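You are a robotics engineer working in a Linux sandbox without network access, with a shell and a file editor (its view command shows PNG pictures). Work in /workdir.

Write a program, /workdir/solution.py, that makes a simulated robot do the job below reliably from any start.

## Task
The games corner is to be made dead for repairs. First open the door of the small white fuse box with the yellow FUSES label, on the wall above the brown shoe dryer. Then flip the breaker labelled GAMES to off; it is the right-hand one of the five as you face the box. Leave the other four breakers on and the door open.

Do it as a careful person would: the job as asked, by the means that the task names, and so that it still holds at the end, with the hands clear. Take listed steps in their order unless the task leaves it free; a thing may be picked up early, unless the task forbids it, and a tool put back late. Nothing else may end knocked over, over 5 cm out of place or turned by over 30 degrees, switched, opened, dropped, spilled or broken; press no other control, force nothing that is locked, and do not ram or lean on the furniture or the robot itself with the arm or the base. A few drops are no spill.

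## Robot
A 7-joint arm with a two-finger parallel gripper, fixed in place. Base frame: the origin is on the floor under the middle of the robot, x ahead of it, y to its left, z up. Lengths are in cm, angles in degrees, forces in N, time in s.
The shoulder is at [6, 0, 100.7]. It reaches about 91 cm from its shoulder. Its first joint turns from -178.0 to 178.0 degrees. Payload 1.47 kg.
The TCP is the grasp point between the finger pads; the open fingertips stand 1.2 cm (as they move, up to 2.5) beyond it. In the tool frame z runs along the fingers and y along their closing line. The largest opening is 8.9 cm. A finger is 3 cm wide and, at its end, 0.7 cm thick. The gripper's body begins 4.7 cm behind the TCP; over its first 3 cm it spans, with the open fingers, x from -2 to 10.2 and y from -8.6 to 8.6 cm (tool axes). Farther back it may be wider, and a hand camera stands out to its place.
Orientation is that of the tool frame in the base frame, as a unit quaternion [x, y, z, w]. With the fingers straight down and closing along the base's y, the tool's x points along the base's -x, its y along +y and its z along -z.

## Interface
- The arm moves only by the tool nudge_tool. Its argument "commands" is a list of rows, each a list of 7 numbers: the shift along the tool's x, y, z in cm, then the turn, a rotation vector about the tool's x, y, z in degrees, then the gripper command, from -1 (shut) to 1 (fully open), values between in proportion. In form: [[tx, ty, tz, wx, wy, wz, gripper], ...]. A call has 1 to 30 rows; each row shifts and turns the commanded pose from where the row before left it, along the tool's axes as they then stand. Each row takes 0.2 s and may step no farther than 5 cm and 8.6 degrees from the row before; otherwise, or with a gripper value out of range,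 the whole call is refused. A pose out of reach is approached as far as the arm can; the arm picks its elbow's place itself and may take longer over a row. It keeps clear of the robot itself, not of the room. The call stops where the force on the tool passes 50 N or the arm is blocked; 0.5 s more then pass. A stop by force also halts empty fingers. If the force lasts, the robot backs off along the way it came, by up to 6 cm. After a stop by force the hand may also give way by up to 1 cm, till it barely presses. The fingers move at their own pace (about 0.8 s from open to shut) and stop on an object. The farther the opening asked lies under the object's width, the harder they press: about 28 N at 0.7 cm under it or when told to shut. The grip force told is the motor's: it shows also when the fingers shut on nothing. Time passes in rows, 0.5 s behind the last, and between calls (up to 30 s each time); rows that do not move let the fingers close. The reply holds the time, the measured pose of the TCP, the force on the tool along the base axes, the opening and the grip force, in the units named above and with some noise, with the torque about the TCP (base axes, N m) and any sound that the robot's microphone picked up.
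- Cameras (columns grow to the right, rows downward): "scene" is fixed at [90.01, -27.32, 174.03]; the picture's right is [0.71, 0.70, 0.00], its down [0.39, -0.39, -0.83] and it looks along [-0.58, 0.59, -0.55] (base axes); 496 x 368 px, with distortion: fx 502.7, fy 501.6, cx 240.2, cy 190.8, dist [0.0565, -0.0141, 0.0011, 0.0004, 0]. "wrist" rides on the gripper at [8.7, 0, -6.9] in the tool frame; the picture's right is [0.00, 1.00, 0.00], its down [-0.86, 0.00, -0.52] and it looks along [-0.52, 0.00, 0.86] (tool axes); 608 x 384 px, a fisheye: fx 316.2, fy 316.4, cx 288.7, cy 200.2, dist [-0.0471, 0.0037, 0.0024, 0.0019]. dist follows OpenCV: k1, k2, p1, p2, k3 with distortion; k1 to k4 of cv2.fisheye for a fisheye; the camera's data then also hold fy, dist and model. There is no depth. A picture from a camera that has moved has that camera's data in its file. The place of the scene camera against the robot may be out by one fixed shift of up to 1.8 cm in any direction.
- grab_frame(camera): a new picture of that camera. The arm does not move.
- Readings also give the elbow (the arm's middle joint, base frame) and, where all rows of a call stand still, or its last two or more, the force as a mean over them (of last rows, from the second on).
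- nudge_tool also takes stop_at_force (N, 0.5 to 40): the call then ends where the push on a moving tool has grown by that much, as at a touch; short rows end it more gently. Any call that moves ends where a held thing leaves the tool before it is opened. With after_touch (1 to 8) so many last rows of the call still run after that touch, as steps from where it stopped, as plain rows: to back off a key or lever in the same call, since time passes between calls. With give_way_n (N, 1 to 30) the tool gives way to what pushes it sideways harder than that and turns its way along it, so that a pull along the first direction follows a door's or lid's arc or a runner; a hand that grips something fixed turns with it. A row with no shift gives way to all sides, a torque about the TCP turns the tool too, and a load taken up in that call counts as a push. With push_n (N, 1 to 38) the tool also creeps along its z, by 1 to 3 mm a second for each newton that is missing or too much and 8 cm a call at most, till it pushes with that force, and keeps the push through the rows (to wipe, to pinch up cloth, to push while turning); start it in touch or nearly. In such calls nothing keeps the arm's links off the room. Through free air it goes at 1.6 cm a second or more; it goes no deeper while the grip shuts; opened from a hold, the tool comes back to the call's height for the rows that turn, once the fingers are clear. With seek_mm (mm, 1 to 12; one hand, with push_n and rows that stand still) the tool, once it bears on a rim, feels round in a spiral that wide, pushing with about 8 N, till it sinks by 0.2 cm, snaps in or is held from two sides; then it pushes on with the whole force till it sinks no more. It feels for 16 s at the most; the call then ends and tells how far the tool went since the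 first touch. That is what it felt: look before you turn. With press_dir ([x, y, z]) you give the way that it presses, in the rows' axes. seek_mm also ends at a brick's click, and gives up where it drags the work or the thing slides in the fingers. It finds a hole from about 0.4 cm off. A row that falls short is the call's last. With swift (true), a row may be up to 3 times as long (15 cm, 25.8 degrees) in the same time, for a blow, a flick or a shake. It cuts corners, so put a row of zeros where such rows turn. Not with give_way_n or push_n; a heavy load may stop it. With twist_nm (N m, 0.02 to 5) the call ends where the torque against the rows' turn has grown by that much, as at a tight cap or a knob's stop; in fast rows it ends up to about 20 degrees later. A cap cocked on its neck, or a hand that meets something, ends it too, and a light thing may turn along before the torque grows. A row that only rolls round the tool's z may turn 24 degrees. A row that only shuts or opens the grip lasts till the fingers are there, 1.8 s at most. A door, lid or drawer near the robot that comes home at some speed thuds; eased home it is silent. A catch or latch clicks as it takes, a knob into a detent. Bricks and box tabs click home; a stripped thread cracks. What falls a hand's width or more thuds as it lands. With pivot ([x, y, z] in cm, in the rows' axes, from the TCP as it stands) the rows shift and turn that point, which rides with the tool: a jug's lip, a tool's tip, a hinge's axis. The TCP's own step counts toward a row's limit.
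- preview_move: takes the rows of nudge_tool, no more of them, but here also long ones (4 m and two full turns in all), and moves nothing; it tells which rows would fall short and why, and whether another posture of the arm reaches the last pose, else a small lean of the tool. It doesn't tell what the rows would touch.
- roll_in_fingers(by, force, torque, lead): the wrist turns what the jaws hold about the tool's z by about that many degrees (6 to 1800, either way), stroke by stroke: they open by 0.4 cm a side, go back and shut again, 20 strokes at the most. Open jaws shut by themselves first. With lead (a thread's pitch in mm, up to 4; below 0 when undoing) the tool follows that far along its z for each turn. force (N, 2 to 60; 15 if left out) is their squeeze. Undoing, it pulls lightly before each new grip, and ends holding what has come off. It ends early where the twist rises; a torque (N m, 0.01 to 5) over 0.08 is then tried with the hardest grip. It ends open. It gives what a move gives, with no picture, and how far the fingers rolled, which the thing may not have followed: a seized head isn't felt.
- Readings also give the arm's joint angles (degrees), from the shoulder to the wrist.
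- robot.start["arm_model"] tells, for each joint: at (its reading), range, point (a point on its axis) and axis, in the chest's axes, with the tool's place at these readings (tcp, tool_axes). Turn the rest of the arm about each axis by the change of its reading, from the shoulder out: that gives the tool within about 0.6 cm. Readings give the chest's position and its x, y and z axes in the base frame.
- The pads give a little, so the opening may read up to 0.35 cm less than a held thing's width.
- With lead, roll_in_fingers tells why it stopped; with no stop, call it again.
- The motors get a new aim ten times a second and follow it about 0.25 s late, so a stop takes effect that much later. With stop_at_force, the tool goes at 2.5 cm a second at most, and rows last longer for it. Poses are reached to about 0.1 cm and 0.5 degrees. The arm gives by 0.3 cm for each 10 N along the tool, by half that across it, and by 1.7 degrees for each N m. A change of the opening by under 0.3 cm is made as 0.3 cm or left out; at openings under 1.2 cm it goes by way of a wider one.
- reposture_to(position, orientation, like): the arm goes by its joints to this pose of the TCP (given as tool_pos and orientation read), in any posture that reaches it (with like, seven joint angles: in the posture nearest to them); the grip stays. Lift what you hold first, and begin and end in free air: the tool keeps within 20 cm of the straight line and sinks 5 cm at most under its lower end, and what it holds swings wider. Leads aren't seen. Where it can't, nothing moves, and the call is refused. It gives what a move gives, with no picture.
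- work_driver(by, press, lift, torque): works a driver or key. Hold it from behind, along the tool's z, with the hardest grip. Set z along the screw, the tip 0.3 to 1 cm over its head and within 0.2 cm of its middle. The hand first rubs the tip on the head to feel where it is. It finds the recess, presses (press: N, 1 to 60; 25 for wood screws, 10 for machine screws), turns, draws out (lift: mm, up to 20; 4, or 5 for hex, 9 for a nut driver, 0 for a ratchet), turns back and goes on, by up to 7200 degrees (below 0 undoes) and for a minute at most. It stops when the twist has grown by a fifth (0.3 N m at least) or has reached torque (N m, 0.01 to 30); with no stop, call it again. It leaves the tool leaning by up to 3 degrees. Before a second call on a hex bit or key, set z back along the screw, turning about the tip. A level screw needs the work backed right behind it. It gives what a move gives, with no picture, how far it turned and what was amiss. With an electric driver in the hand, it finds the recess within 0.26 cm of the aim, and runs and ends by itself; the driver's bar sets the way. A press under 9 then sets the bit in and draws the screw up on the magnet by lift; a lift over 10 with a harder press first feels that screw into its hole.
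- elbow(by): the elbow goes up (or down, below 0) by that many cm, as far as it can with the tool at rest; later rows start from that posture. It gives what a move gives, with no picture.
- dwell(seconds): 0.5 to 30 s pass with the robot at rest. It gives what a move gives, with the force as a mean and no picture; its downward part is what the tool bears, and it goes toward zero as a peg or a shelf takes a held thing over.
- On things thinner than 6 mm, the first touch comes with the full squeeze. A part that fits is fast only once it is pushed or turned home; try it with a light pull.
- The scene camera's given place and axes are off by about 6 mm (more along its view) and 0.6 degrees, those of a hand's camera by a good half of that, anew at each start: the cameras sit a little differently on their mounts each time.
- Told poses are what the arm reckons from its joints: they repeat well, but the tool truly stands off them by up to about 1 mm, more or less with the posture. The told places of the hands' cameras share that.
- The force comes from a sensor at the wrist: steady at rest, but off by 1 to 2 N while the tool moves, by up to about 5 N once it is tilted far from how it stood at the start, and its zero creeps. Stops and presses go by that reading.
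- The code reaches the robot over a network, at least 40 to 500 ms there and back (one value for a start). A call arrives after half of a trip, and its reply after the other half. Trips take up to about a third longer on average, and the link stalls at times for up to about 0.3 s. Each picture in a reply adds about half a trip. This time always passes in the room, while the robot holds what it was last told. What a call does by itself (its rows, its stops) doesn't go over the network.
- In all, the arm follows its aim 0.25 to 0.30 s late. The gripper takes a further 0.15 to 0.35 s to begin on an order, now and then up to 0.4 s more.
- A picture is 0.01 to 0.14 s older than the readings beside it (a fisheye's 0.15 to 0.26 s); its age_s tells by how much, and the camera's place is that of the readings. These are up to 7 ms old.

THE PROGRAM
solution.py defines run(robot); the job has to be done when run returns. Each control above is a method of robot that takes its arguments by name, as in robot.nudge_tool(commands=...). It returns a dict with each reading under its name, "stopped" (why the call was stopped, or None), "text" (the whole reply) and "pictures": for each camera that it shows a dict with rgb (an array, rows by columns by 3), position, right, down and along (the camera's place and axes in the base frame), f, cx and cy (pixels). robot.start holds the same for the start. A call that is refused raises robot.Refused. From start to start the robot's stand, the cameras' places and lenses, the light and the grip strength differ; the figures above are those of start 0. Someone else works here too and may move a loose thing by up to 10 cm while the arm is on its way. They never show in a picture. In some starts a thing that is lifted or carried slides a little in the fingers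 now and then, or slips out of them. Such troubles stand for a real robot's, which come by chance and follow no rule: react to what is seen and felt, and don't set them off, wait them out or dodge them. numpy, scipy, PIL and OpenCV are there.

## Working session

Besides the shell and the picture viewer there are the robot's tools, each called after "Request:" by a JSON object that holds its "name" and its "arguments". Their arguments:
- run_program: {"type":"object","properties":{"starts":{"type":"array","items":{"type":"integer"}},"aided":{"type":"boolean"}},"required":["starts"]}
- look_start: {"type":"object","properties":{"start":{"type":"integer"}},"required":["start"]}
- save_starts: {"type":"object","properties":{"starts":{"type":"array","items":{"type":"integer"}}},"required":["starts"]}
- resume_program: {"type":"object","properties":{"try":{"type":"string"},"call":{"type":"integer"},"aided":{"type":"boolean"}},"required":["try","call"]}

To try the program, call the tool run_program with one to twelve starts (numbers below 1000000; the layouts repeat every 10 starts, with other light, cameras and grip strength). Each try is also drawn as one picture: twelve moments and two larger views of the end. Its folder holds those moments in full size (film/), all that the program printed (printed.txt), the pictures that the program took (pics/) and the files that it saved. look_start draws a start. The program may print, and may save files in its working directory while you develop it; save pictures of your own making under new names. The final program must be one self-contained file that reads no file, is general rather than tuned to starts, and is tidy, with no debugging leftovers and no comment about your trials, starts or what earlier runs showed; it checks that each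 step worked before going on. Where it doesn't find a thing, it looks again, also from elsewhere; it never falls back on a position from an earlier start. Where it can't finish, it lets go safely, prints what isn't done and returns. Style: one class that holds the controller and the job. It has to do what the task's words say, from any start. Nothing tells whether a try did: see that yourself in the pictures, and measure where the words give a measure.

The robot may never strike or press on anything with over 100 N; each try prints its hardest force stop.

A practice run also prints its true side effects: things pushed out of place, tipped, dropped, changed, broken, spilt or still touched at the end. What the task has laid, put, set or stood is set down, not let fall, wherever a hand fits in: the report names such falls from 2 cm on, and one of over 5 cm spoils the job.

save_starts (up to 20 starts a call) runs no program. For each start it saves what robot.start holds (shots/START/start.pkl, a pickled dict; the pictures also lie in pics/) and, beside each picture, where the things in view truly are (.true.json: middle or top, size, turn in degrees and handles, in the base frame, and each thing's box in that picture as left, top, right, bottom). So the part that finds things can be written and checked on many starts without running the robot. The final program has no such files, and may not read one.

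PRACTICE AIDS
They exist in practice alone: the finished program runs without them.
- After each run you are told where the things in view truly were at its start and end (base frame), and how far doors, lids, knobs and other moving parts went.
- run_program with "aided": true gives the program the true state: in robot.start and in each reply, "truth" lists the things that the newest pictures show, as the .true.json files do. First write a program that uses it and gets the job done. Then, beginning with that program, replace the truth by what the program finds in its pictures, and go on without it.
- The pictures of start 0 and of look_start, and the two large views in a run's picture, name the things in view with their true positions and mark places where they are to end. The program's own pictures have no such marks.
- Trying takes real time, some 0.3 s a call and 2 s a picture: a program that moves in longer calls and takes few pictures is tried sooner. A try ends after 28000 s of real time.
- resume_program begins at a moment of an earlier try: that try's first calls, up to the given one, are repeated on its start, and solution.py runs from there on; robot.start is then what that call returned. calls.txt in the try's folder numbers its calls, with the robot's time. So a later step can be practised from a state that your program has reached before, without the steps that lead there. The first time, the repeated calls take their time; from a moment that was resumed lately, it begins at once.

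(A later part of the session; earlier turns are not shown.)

Request:
{"name": "run_program", "arguments": {"starts": [20130,31241,42352,53463,64574,75685,86796,97807,108918,219029,330145,441259], "aided": false}}

```text
start 20130: the program ran to its end; ended at 129 s after 62 calls; force stops 0; side effects: none; picture: runs/017_start20130/film.png
truly, at the start (base frame, cm): fuse box door middle [61.8, 31.0, 120.0], turned to 0.0 degrees (shut 0.0, open 120.0)
truly, at the end (base frame, cm): fuse box door middle [35.0, 34.5, 120.0], turned to 102.1 degrees (shut 0.0, open 120.0); games breaker middle [71.3, 25.3, 119.4], turned to -28.0 degrees (shut -28.0, open 28.0); care breaker middle [63.8, 33.4, 120.6], turned to 28.0 degrees (shut -28.0, open 28.0); air breaker middle [67.5, 29.3, 120.6], turned to 28.0 degrees (shut -28.0, open 28.0); bench breaker middle [60.0, 37.4, 120.6], turned to 28.0 degrees (shut -28.0, open 28.0); cardio breaker middle [56.3, 41.4, 120.6], turned to 28.0 degrees (shut -28.0, open 28.0); gel dispenser lever middle [84.2, 4.6, 146.4], turned to -0.0 degrees (shut 0.0, open 14.0)
truly, parts that move: fuse box door turns from 0 (shut) to 120 (open) degrees: 0 at the start, 0 to 102.1 on the way, 102.1 at the end; gel dispenser lever turns from 0 (shut) to 14 (open) degrees: -0 at the start, -0 to -0 on the way, -0 at the end; games breaker turns from -28 (shut) to 28 (open) degrees: 28 at the start, -28 to 28 on the way, -28 at the end; cardio breaker turns from -28 (shut) to 28 (open) degrees: 28 at the start, 28 to 28 on the way, 28 at the end; bench breaker turns from -28 (shut) to 28 (open) degrees: 28 at the start, 28 to 28 on the way, 28 at the end; care breaker turns from -28 (shut) to 28 (open) degrees: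 28 at the start, 28 to 28 on the way, 28 at the end; fresh air fan dial turns from -75 (shut) to 75 (open) degrees: -75 at the start, -75 to -75 on the way, -75 at the end; air breaker turns from -28 (shut) to 28 (open) degrees: 28 at the start, 28 to 28 on the way, 28 at the end
Done: the door is open and GAMES is off.

start 31241: the program ran to its end; ended at 125 s after 63 calls; force stops 0; side effects: none; picture: runs/017_start31241/film.png
truly, at the start (base frame, cm): fuse box door middle [60.4, 36.1, 120.0], turned to 0.0 degrees (shut 0.0, open 120.0)
truly, at the end (base frame, cm): fuse box door middle [33.5, 40.3, 120.0], turned to 103.3 degrees (shut 0.0, open 120.0); games breaker middle [69.8, 30.2, 119.4], turned to -28.0 degrees (shut -28.0, open 28.0); care breaker middle [62.5, 38.4, 120.6], turned to 28.0 degrees (shut -28.0, open 28.0); air breaker middle [66.1, 34.3, 120.6], turned to 28.0 degrees (shut -28.0, open 28.0); bench breaker middle [58.8, 42.5, 120.6], turned to 28.0 degrees (shut -28.0, open 28.0); cardio breaker middle [55.1, 46.5, 120.6], turned to 28.0 degrees (shut -28.0, open 28.0); gel dispenser lever middle [82.5, 9.3, 146.4], turned to -0.0 degrees (shut 0.0, open 14.0)
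truly, parts that move: fuse box door turns from 0 (shut) to 120 (open) degrees: 0 at the start, 0 to 103.3 on the way, 103.3 at the end; gel dispenser lever turns from 0 (shut) to 14 (open) degrees: -0 at the start, -0 to -0 on the way, -0 at the end; fresh air fan dial turns from -75 (shut) to 75 (open) degrees: -75 at the start, -75 to -75 on the way, -75 at the end; games breaker turns from -28 (shut) to 28 (open) degrees: 28 at the start, -28 to 28 on the way, -28 at the end; cardio breaker turns from -28 (shut) to 28 (open) degrees: 28 at the start, 28 to 28 on the way, 28 at the end; bench breaker turns from -28 (shut) to 28 (open) degrees: 28 at the start, 28 to 28 on the way, 28 at the end; care breaker turns from -28 (shut) to 28 (open) degrees: 28 at the start, 28 to 28 on the way, 28 at the end; air breaker turns from -28 (shut) to 28 (open) degrees: 28 at the start, 28 to 28 on the way, 28 at the end
Done: the door is open and GAMES is off.

start 42352: the program ran to its end; ended at 129 s after 64 calls; force stops 0; side effects: none; picture: runs/017_start42352/film.png
truly, at the start (base frame, cm): fuse box door middle [59.3, 32.5, 120.0], turned to 0.0 degrees (shut 0.0, open 120.0)
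truly, at the end (base frame, cm): fuse box door middle [32.7, 36.0, 120.0], turned to 101.0 degrees (shut 0.0, open 120.0); games breaker middle [68.7, 26.6, 119.4], turned to -28.0 degrees (shut -28.0, open 28.0); care breaker middle [61.3, 34.8, 120.6], turned to 28.0 degrees (shut -28.0, open 28.0); air breaker middle [65.0, 30.7, 120.6], turned to 28.0 degrees (shut -28.0, open 28.0); bench breaker middle [57.6, 38.8, 120.6], turned to 28.0 degrees (shut -28.0, open 28.0); cardio breaker middle [53.9, 42.9, 120.6], turned to 28.0 degrees (shut -28.0, open 28.0); gel dispenser lever middle [81.4, 5.7, 146.4], turned to -0.0 degrees (shut 0.0, open 14.0)
truly, parts that move: fuse box door turns from 0 (shut) to 120 (open) degrees: 0 at the start, 0 to 101 on the way, 101 at the end; gel dispenser lever turns from 0 (shut) to 14 (open) degrees: -0 at the start, -0 to -0 on the way, -0 at the end; games breaker turns from -28 (shut) to 28 (open) degrees: 28 at the start, -28 to 28 on the way, -28 at the end; cardio breaker turns from -28 (shut) to 28 (open) degrees: 28 at the start, 28 to 28 on the way, 28 at the end; bench breaker turns from -28 (shut) to 28 (open) degrees: 28 at the start, 28 to 28 on the way, 28 at the end; care breaker turns from -28 (shut) to 28 (open) degrees: 28 at the start, 28 to 28 on the way, 28 at the end; fresh air fan dial turns from -75 (shut) to 75 (open) degrees: -75 at the start, -75 to -75 on the way, -75 at the end; air breaker turns from -28 (shut) to 28 (open) degrees: 28 at the start, 28 to 28 on the way, 28 at the end
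Done: the door is open and GAMES is off.

start 53463: the program ran to its end; ended at 123 s after 63 calls; force stops 0; side effects: none; picture: runs/017_start53463/film.png
truly, at the start (base frame, cm): fuse box door middle [61.4, 30.0, 120.0], turned to 0.0 degrees (shut 0.0, open 120.0)
truly, at the end (base frame, cm): fuse box door middle [34.5, 34.0, 120.0], turned to 103.1 degrees (shut 0.0, open 120.0); games breaker middle [70.8, 24.2, 119.4], turned to -28.0 degrees (shut -28.0, open 28.0); care breaker middle [63.4, 32.3, 120.6], turned to 28.0 degrees (shut -28.0, open 28.0); air breaker middle [67.1, 28.2, 120.6], turned to 28.0 degrees (shut -28.0, open 28.0); bench breaker middle [59.7, 36.3, 120.6], turned to 28.0 degrees (shut -28.0, open 28.0); cardio breaker middle [56.0, 40.4, 120.6], turned to 28.0 degrees (shut -28.0, open 28.0); gel dispenser lever middle [83.5, 3.3, 146.4], turned to -0.0 degrees (shut 0.0, open 14.0)
truly, parts that move: fuse box door turns from 0 (shut) to 120 (open) degrees: 0 at the start, 0 to 103.1 on the way, 103.1 at the end; gel dispenser lever turns from 0 (shut) to 14 (open) degrees: -0 at the start, -0 to -0 on the way, -0 at the end; fresh air fan dial turns from -75 (shut) to 75 (open) degrees: -75 at the start, -75 to -75 on the way, -75 at the end; games breaker turns from -28 (shut) to 28 (open) degrees: 28 at the start, -28 to 28 on the way, -28 at the end; cardio breaker turns from -28 (shut) to 28 (open) degrees: 28 at the start, 28 to 28 on the way, 28 at the end; bench breaker turns from -28 (shut) to 28 (open) degrees: 28 at the start, 28 to 28 on the way, 28 at the end; care breaker turns from -28 (shut) to 28 (open) degrees: 28 at the start, 28 to 28 on the way, 28 at the end; air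 breaker turns from -28 (shut) to 28 (open) degrees: 28 at the start, 28 to 28 on the way, 28 at the end
Done: the door is open and GAMES is off.

start 64574: the program ran to its end; ended at 135 s after 63 calls; force stops 0; side effects: none; picture: runs/017_start64574/film.png
truly, at the start (base frame, cm): fuse box door middle [57.0, 41.1, 120.0], turned to 0.0 degrees (shut 0.0, open 120.0)
truly, at the end (base frame, cm): fuse box door middle [29.9, 41.8, 120.0], turned to 102.5 degrees (shut 0.0, open 120.0); games breaker middle [67.0, 36.4, 119.4], turned to -28.0 degrees (shut -28.0, open 28.0); care breaker middle [58.7, 43.6, 120.6], turned to 28.0 degrees (shut -28.0, open 28.0); air breaker middle [62.8, 40.0, 120.6], turned to 28.0 degrees (shut -28.0, open 28.0); bench breaker middle [54.5, 47.2, 120.6], turned to 28.0 degrees (shut -28.0, open 28.0); cardio breaker middle [50.4, 50.8, 120.6], turned to 28.0 degrees (shut -28.0, open 28.0); gel dispenser lever middle [82.1, 17.1, 146.4], turned to -0.0 degrees (shut 0.0, open 14.0)
truly, parts that move: fuse box door turns from 0 (shut) to 120 (open) degrees: 0 at the start, 0 to 102.5 on the way, 102.5 at the end; gel dispenser lever turns from 0 (shut) to 14 (open) degrees: -0 at the start, -0 to -0 on the way, -0 at the end; fresh air fan dial turns from -75 (shut) to 75 (open) degrees: -75 at the start, -75 to -75 on the way, -75 at the end; games breaker turns from -28 (shut) to 28 (open) degrees: 28 at the start, -28 to 28 on the way, -28 at the end; cardio breaker turns from -28 (shut) to 28 (open) degrees: 28 at the start, 28 to 28 on the way, 28 at the end; bench breaker turns from -28 (shut) to 28 (open) degrees: 28 at the start, 28 to 28 on the way, 28 at the end; care breaker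 turns from -28 (shut) to 28 (open) degrees: 28 at the start, 28 to 28 on the way, 28 at the end; air breaker turns from -28 (shut) to 28 (open) degrees: 28 at the start, 28 to 28 on the way, 28 at the end
Done: the door is open and GAMES is off.

start 75685: the program ran to its end; ended at 114 s after 62 calls; force stops 0; side effects: none; picture: runs/017_start75685/film.png
truly, at the start (base frame, cm): fuse box door middle [54.0, 30.8, 120.0], turned to 0.0 degrees (shut 0.0, open 120.0)
truly, at the end (base frame, cm): fuse box door middle [27.3, 36.0, 120.0], turned to 102.8 degrees (shut 0.0, open 120.0); games breaker middle [63.1, 24.6, 119.4], turned to -28.0 degrees (shut -28.0, open 28.0); care breaker middle [56.1, 33.0, 120.6], turned to 28.0 degrees (shut -28.0, open 28.0); air breaker middle [59.6, 28.8, 120.6], turned to 28.0 degrees (shut -28.0, open 28.0); bench breaker middle [52.6, 37.3, 120.6], turned to 28.0 degrees (shut -28.0, open 28.0); cardio breaker middle [49.1, 41.5, 120.6], turned to 28.0 degrees (shut -28.0, open 28.0); gel dispenser lever middle [74.8, 3.1, 146.4], turned to -0.0 degrees (shut 0.0, open 14.0)
truly, parts that move: fuse box door turns from 0 (shut) to 120 (open) degrees: 0 at the start, 0 to 102.8 on the way, 102.8 at the end; gel dispenser lever turns from 0 (shut) to 14 (open) degrees: -0 at the start, -0 to -0 on the way, -0 at the end; games breaker turns from -28 (shut) to 28 (open) degrees: 28 at the start, -28 to 28 on the way, -28 at the end; cardio breaker turns from -28 (shut) to 28 (open) degrees: 28 at the start, 28 to 28 on the way, 28 at the end; bench breaker turns from -28 (shut) to 28 (open) degrees: 28 at the start, 28 to 28 on the way, 28 at the end; care breaker turns from -28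 (shut) to 28 (open) degrees: 28 at the start, 28 to 28 on the way, 28 at the end; fresh air fan dial turns from -75 (shut) to 75 (open) degrees: -75 at the start, -75 to -75 on the way, -75 at the end; air breaker turns from -28 (shut) to 28 (open) degrees: 28 at the start, 28 to 28 on the way, 28 at the end
Done: the door is open and GAMES is off.

start 86796: the program ran to its end; ended at 123 s after 63 calls; force stops 0; side effects: none; picture: runs/017_start86796/film.png
truly, at the start (base frame, cm): fuse box door middle [60.8, 24.3, 120.0], turned to 0.0 degrees (shut 0.0, open 120.0)
truly, at the end (base frame, cm): fuse box door middle [34.2, 29.3, 120.0], turned to 102.3 degrees (shut 0.0, open 120.0); games breaker middle [69.9, 18.0, 119.4], turned to -28.0 degrees (shut -28.0, open 28.0); care breaker middle [62.9, 26.5, 120.6], turned to 28.0 degrees (shut -28.0, open 28.0); air breaker middle [66.4, 22.3, 120.6], turned to 28.0 degrees (shut -28.0, open 28.0); bench breaker middle [59.3, 30.7, 120.6], turned to 28.0 degrees (shut -28.0, open 28.0); cardio breaker middle [55.8, 34.9, 120.6], turned to 28.0 degrees (shut -28.0, open 28.0); gel dispenser lever middle [81.7, -3.4, 146.4], turned to -0.0 degrees (shut 0.0, open 14.0)
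truly, parts that move: fuse box door turns from 0 (shut) to 120 (open) degrees: 0 at the start, 0 to 102.3 on the way, 102.3 at the end; gel dispenser lever turns from 0 (shut) to 14 (open) degrees: -0 at the start, -0 to -0 on the way, -0 at the end; fresh air fan dial turns from -75 (shut) to 75 (open) degrees: -75 at the start, -75 to -75 on the way, -75 at the end; games breaker turns from -28 (shut) to 28 (open) degrees: 28 at the start, -28 to 28 on the way, -28 at the end; cardio breaker turns from -28 (shut) to 28 (open) degrees: 28 at the start, 28 to 28 on the way, 28 at the end; bench breaker turns from -28 (shut) to 28 (open) degrees: 28 at the start, 28 to 28 on the way, 28 at the end; care breaker turns from -28 (shut) to 28 (open) degrees: 28 at the start, 28 to 28 on the way, 28 at the end; air breaker turns from -28 (shut) to 28 (open) degrees: 28 at the start, 28 to 28 on the way, 28 at the end
Done: the door is open and GAMES is off.

start 97807: the program ran to its end; ended at 136 s after 62 calls; force stops 0; side effects: none; picture: runs/017_start97807/film.png
truly, at the start (base frame, cm): fuse box door middle [61.3, 35.8, 120.0], turned to 0.0 degrees (shut 0.0, open 120.0)
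truly, at the end (base frame, cm): fuse box door middle [34.7, 38.9, 120.0], turned to 101.2 degrees (shut 0.0, open 120.0); games breaker middle [70.9, 30.2, 119.4], turned to -28.0 degrees (shut -28.0, open 28.0); care breaker middle [63.3, 38.2, 120.6], turned to 28.0 degrees (shut -28.0, open 28.0); air breaker middle [67.1, 34.2, 120.6], turned to 28.0 degrees (shut -28.0, open 28.0); bench breaker middle [59.5, 42.2, 120.6], turned to 28.0 degrees (shut -28.0, open 28.0); cardio breaker middle [55.8, 46.2, 120.6], turned to 28.0 degrees (shut -28.0, open 28.0); gel dispenser lever middle [84.0, 9.6, 146.4], turned to -0.0 degrees (shut 0.0, open 14.0)
truly, parts that move: fuse box door turns from 0 (shut) to 120 (open) degrees: 0 at the start, 0 to 101.2 on the way, 101.2 at the end; gel dispenser lever turns from 0 (shut) to 14 (open) degrees: -0 at the start, -0 to -0 on the way, -0 at the end; fresh air fan dial turns from -75 (shut) to 75 (open) degrees: -75 at the start, -75 to -75 on the way, -75 at the end; games breaker turns from -28 (shut) to 28 (open) degrees: 28 at the start, -28 to 28 on the way, -28 at the end; cardio breaker turns from -28 (shut) to 28 (open) degrees: 28 at the start, 28 to 28 on the way, 28 at the end; bench breaker turns from -28 (shut) to 28 (open) degrees: 28 at the start, 28 to 28 on the way, 28 at the end; care breaker turns from -28 (shut) to 28 (open) degrees: 28 at the start, 28 to 28 on the way, 28 at the end; air breaker turns from -28 (shut) to 28 (open) degrees: 28 at the start, 28 to 28 on the way, 28 at the end
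Done: the door is open and GAMES is off.

start 108918: the program ran to its end; ended at 116 s after 62 calls; force stops 0; side effects: none; picture: runs/017_start108918/film.png
truly, at the start (base frame, cm): fuse box door middle [60.4, 31.2, 120.0], turned to 0.0 degrees (shut 0.0, open 120.0)
truly, at the end (base frame, cm): fuse box door middle [33.8, 35.6, 120.0], turned to 102.2 degrees (shut 0.0, open 120.0); games breaker middle [69.7, 25.2, 119.4], turned to -28.0 degrees (shut -28.0, open 28.0); care breaker middle [62.5, 33.5, 120.6], turned to 28.0 degrees (shut -28.0, open 28.0); air breaker middle [66.1, 29.3, 120.6], turned to 28.0 degrees (shut -28.0, open 28.0); bench breaker middle [58.9, 37.6, 120.6], turned to 28.0 degrees (shut -28.0, open 28.0); cardio breaker middle [55.3, 41.8, 120.6], turned to 28.0 degrees (shut -28.0, open 28.0); gel dispenser lever middle [82.0, 4.0, 146.4], turned to -0.0 degrees (shut 0.0, open 14.0)
truly, parts that move: fuse box door turns from 0 (shut) to 120 (open) degrees: 0 at the start, 0 to 102.2 on the way, 102.2 at the end; gel dispenser lever turns from 0 (shut) to 14 (open) degrees: -0 at the start, -0 to -0 on the way, -0 at the end; fresh air fan dial turns from -75 (shut) to 75 (open) degrees: -75 at the start, -75 to -75 on the way, -75 at the end; games breaker turns from -28 (shut) to 28 (open) degrees: 28 at the start, -28 to 28 on the way, -28 at the end; cardio breaker turns from -28 (shut) to 28 (open) degrees: 28 at the start, 28 to 28 on the way, 28 at the end; bench breaker turns from -28 (shut) to 28 (open) degrees: 28 at the start, 28 to 28 on the way, 28 at the end; care breaker turns from -28 (shut) to 28 (open) degrees: 28 at the start, 28 to 28 on the way, 28 at the end; air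 breaker turns from -28 (shut) to 28 (open) degrees: 28 at the start, 28 to 28 on the way, 28 at the end
Done: the door is open and GAMES is off.

start 219029: the program ran to its end; ended at 119 s after 63 calls; force stops 0; side effects: none; picture: runs/017_start219029/film.png
truly, at the start (base frame, cm): fuse box door middle [53.3, 36.6, 120.0], turned to 0.0 degrees (shut 0.0, open 120.0)
truly, at the end (base frame, cm): fuse box door middle [26.3, 36.4, 120.0], turned to 101.9 degrees (shut 0.0, open 120.0); games breaker middle [63.4, 32.2, 119.4], turned to -28.0 degrees (shut -28.0, open 28.0); care breaker middle [54.9, 39.2, 120.6], turned to 28.0 degrees (shut -28.0, open 28.0); air breaker middle [59.2, 35.7, 120.6], turned to 28.0 degrees (shut -28.0, open 28.0); bench breaker middle [50.7, 42.7, 120.6], turned to 28.0 degrees (shut -28.0, open 28.0); cardio breaker middle [46.4, 46.1, 120.6], turned to 28.0 degrees (shut -28.0, open 28.0); gel dispenser lever middle [79.1, 13.5, 146.4], turned to -0.0 degrees (shut 0.0, open 14.0)
truly, parts that move: fuse box door turns from 0 (shut) to 120 (open) degrees: 0 at the start, 0 to 101.9 on the way, 101.9 at the end; gel dispenser lever turns from 0 (shut) to 14 (open) degrees: -0 at the start, -0 to -0 on the way, -0 at the end; fresh air fan dial turns from -75 (shut) to 75 (open) degrees: -75 at the start, -75 to -75 on the way, -75 at the end; games breaker turns from -28 (shut) to 28 (open) degrees: 28 at the start, -28 to 28 on the way, -28 at the end; cardio breaker turns from -28 (shut) to 28 (open) degrees: 28 at the start, 28 to 28 on the way, 28 at the end; bench breaker turns from -28 (shut) to 28 (open) degrees: 28 at the start, 28 to 28 on the way, 28 at the end; care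 breaker turns from -28 (shut) to 28 (open) degrees: 28 at the start, 28 to 28 on the way, 28 at the end; air breaker turns from -28 (shut) to 28 (open) degrees: 28 at the start, 28 to 28 on the way, 28 at the end
Done: the door is open and GAMES is off.

start 330145: the program ran to its end; ended at 113 s after 62 calls; force stops 0; side effects: none; picture: runs/017_start330145/film.png
truly, at the start (base frame, cm): fuse box door middle [54.0, 30.8, 120.0], turned to 0.0 degrees (shut 0.0, open 120.0); gel dispenser lever middle [74.8, 3.1, 146.4], turned to -0.0 degrees (shut 0.0, open 14.0)
truly, at the end (base frame, cm): fuse box door middle [27.5, 35.7, 120.0], turned to 101.4 degrees (shut 0.0, open 120.0); games breaker middle [63.1, 24.6, 119.4], turned to -28.0 degrees (shut -28.0, open 28.0); care breaker middle [56.1, 33.0, 120.6], turned to 28.0 degrees (shut -28.0, open 28.0); air breaker middle [59.6, 28.8, 120.6], turned to 28.0 degrees (shut -28.0, open 28.0); bench breaker middle [52.6, 37.3, 120.6], turned to 28.0 degrees (shut -28.0, open 28.0); cardio breaker middle [49.1, 41.5, 120.6], turned to 28.0 degrees (shut -28.0, open 28.0); gel dispenser lever middle [74.8, 3.1, 146.4], turned to -0.0 degrees (shut 0.0, open 14.0)
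truly, parts that move: fuse box door turns from 0 (shut) to 120 (open) degrees: 0 at the start, 0 to 101.4 on the way, 101.4 at the end; gel dispenser lever turns from 0 (shut) to 14 (open) degrees: -0 at the start, -0 to -0 on the way, -0 at the end; games breaker turns from -28 (shut) to 28 (open) degrees: 28 at the start, -28 to 28 on the way, -28 at the end; cardio breaker turns from -28 (shut) to 28 (open) degrees: 28 at the start, 28 to 28 on the way, 28 at the end; bench breaker turns from -28 (shut) to 28 (open) degrees: 28 at the start, 28 to 28 on the way, 28 at the end; care breaker turns from -28 (shut) to 28 (open) degrees: 28 at the start, 28 to 28 on the way, 28 at the end; fresh air fan dial turns from -75 (shut) to 75 (open) degrees: -75 at the start, -75 to -75 on the way, -75 at the end; air breaker turns from -28 (shut) to 28 (open) degrees: 28 at the start, 28 to 28 on the way, 28 at the end
Done: the door is open and GAMES is off.

start 441259: the program ran to its end; ended at 120 s after 63 calls; force stops 0; side effects: none; picture: runs/017_start441259/film.png
truly, at the start (base frame, cm): fuse box door middle [53.3, 36.6, 120.0], turned to 0.0 degrees (shut 0.0, open 120.0)
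truly, at the end (base frame, cm): fuse box door middle [26.2, 36.5, 120.0], turned to 102.4 degrees (shut 0.0, open 120.0); games breaker middle [63.4, 32.2, 119.4], turned to -28.0 degrees (shut -28.0, open 28.0); care breaker middle [54.9, 39.2, 120.6], turned to 28.0 degrees (shut -28.0, open 28.0); air breaker middle [59.2, 35.7, 120.6], turned to 28.0 degrees (shut -28.0, open 28.0); bench breaker middle [50.7, 42.7, 120.6], turned to 28.0 degrees (shut -28.0, open 28.0); cardio breaker middle [46.4, 46.1, 120.6], turned to 28.0 degrees (shut -28.0, open 28.0); gel dispenser lever middle [79.1, 13.5, 146.4], turned to -0.0 degrees (shut 0.0, open 14.0)
truly, parts that move: fuse box door turns from 0 (shut) to 120 (open) degrees: 0 at the start, 0 to 102.4 on the way, 102.4 at the end; gel dispenser lever turns from 0 (shut) to 14 (open) degrees: -0 at the start, -0 to -0 on the way, -0 at the end; games breaker turns from -28 (shut) to 28 (open) degrees: 28 at the start, -28 to 28 on the way, -28 at the end; cardio breaker turns from -28 (shut) to 28 (open) degrees: 28 at the start, 28 to 28 on the way, 28 at the end; bench breaker turns from -28 (shut) to 28 (open) degrees: 28 at the start, 28 to 28 on the way, 28 at the end; care breaker turns from -28 (shut) to 28 (open) degrees: 28 at the start, 28 to 28 on the way, 28 at the end; fresh air fan dial turns from -75 (shut) to 75 (open) degrees: -75 at the start, -75 to -75 on the way, -75 at the end; air breaker turns from -28 (shut) to 28 (open) degrees: 28 at the start, 28 to 28 on the way, 28 at the end
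Done: the door is open and GAMES is off.
```

View /workdir/runs/017_start219029/film.png

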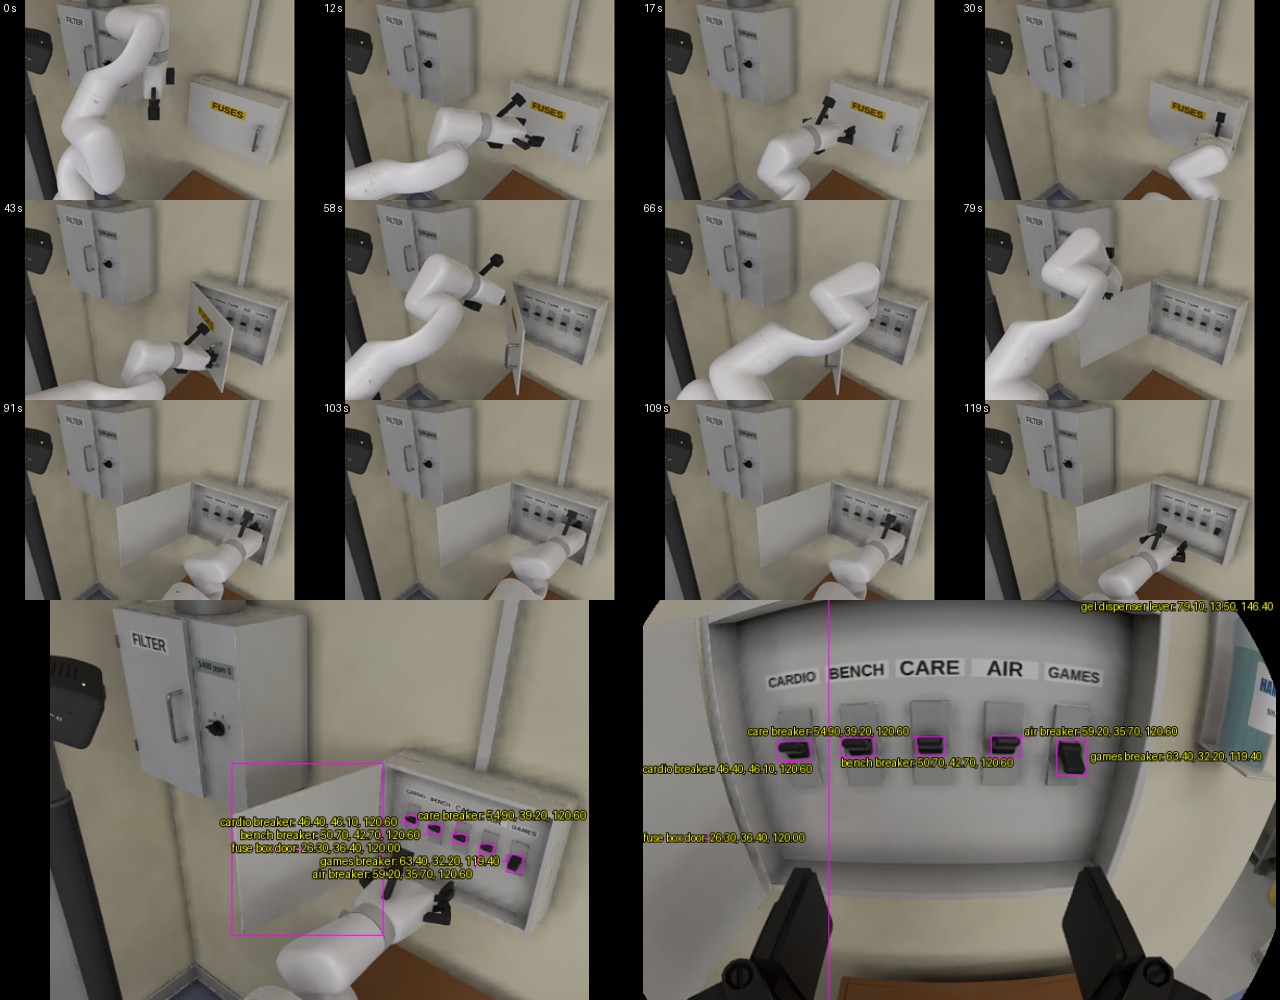

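View /workdir/runs/017_start64574/film.png

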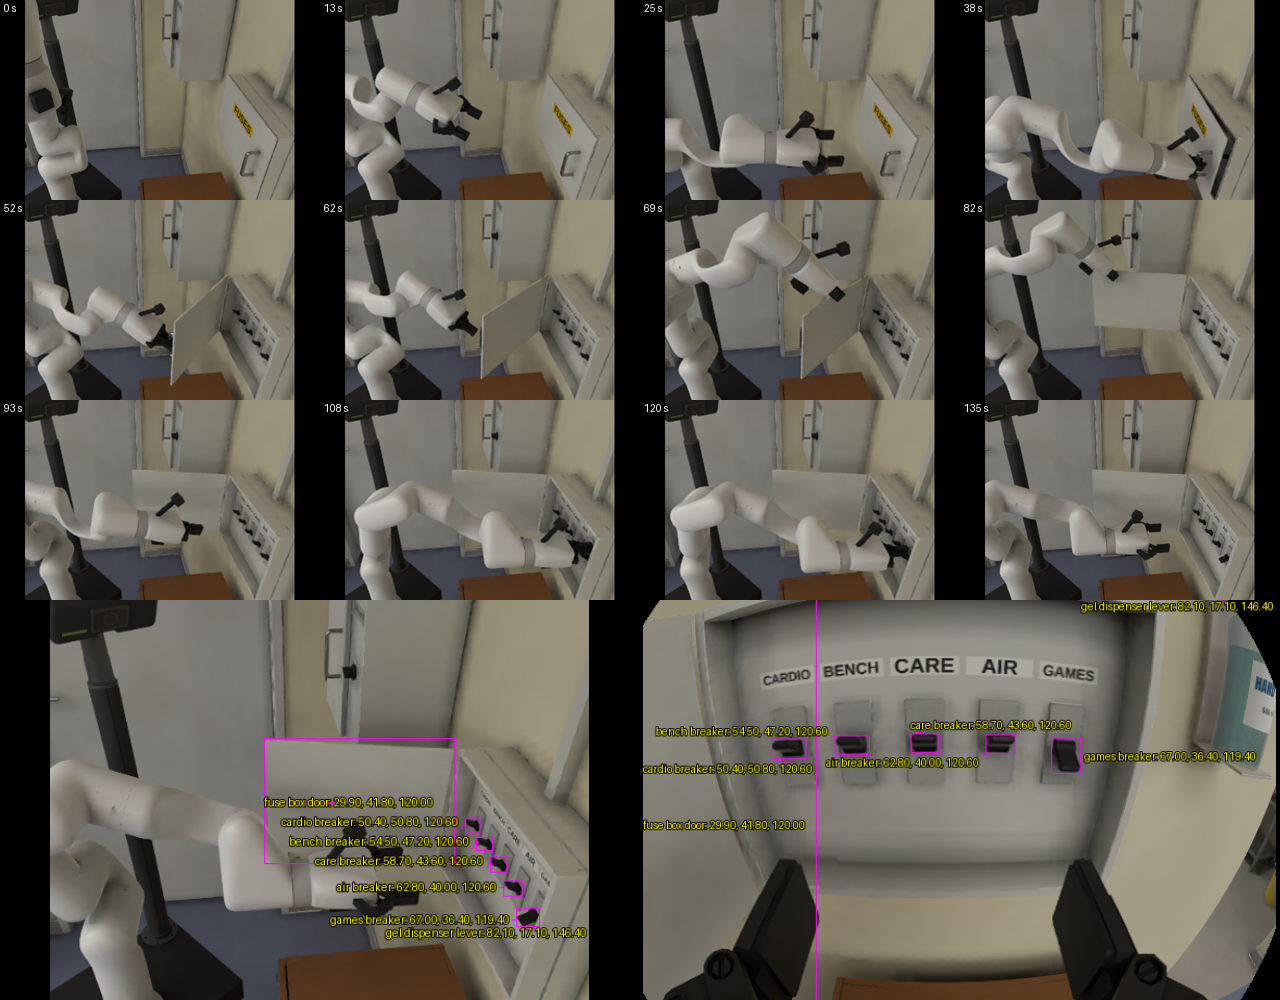

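```bash
cd /workdir && cmp job.py solution.py && echo same; for d in runs/017_*; do echo "$d: $(cat $d/printed.txt | tr '\n' ' ' | cut -c1-200)"; done
```

```text
same
runs/017_start108918: Done: the door is open and GAMES is off. 
runs/017_start20130: Done: the door is open and GAMES is off. 
runs/017_start219029: Done: the door is open and GAMES is off. 
runs/017_start31241: Done: the door is open and GAMES is off. 
runs/017_start330145: Done: the door is open and GAMES is off. 
runs/017_start42352: Done: the door is open and GAMES is off. 
runs/017_start441259: Done: the door is open and GAMES is off. 
runs/017_start53463: Done: the door is open and GAMES is off. 
runs/017_start64574: Done: the door is open and GAMES is off. 
runs/017_start75685: Done: the door is open and GAMES is off. 
runs/017_start86796: Done: the door is open and GAMES is off. 
runs/017_start97807: Done: the door is open and GAMES is off. 
```

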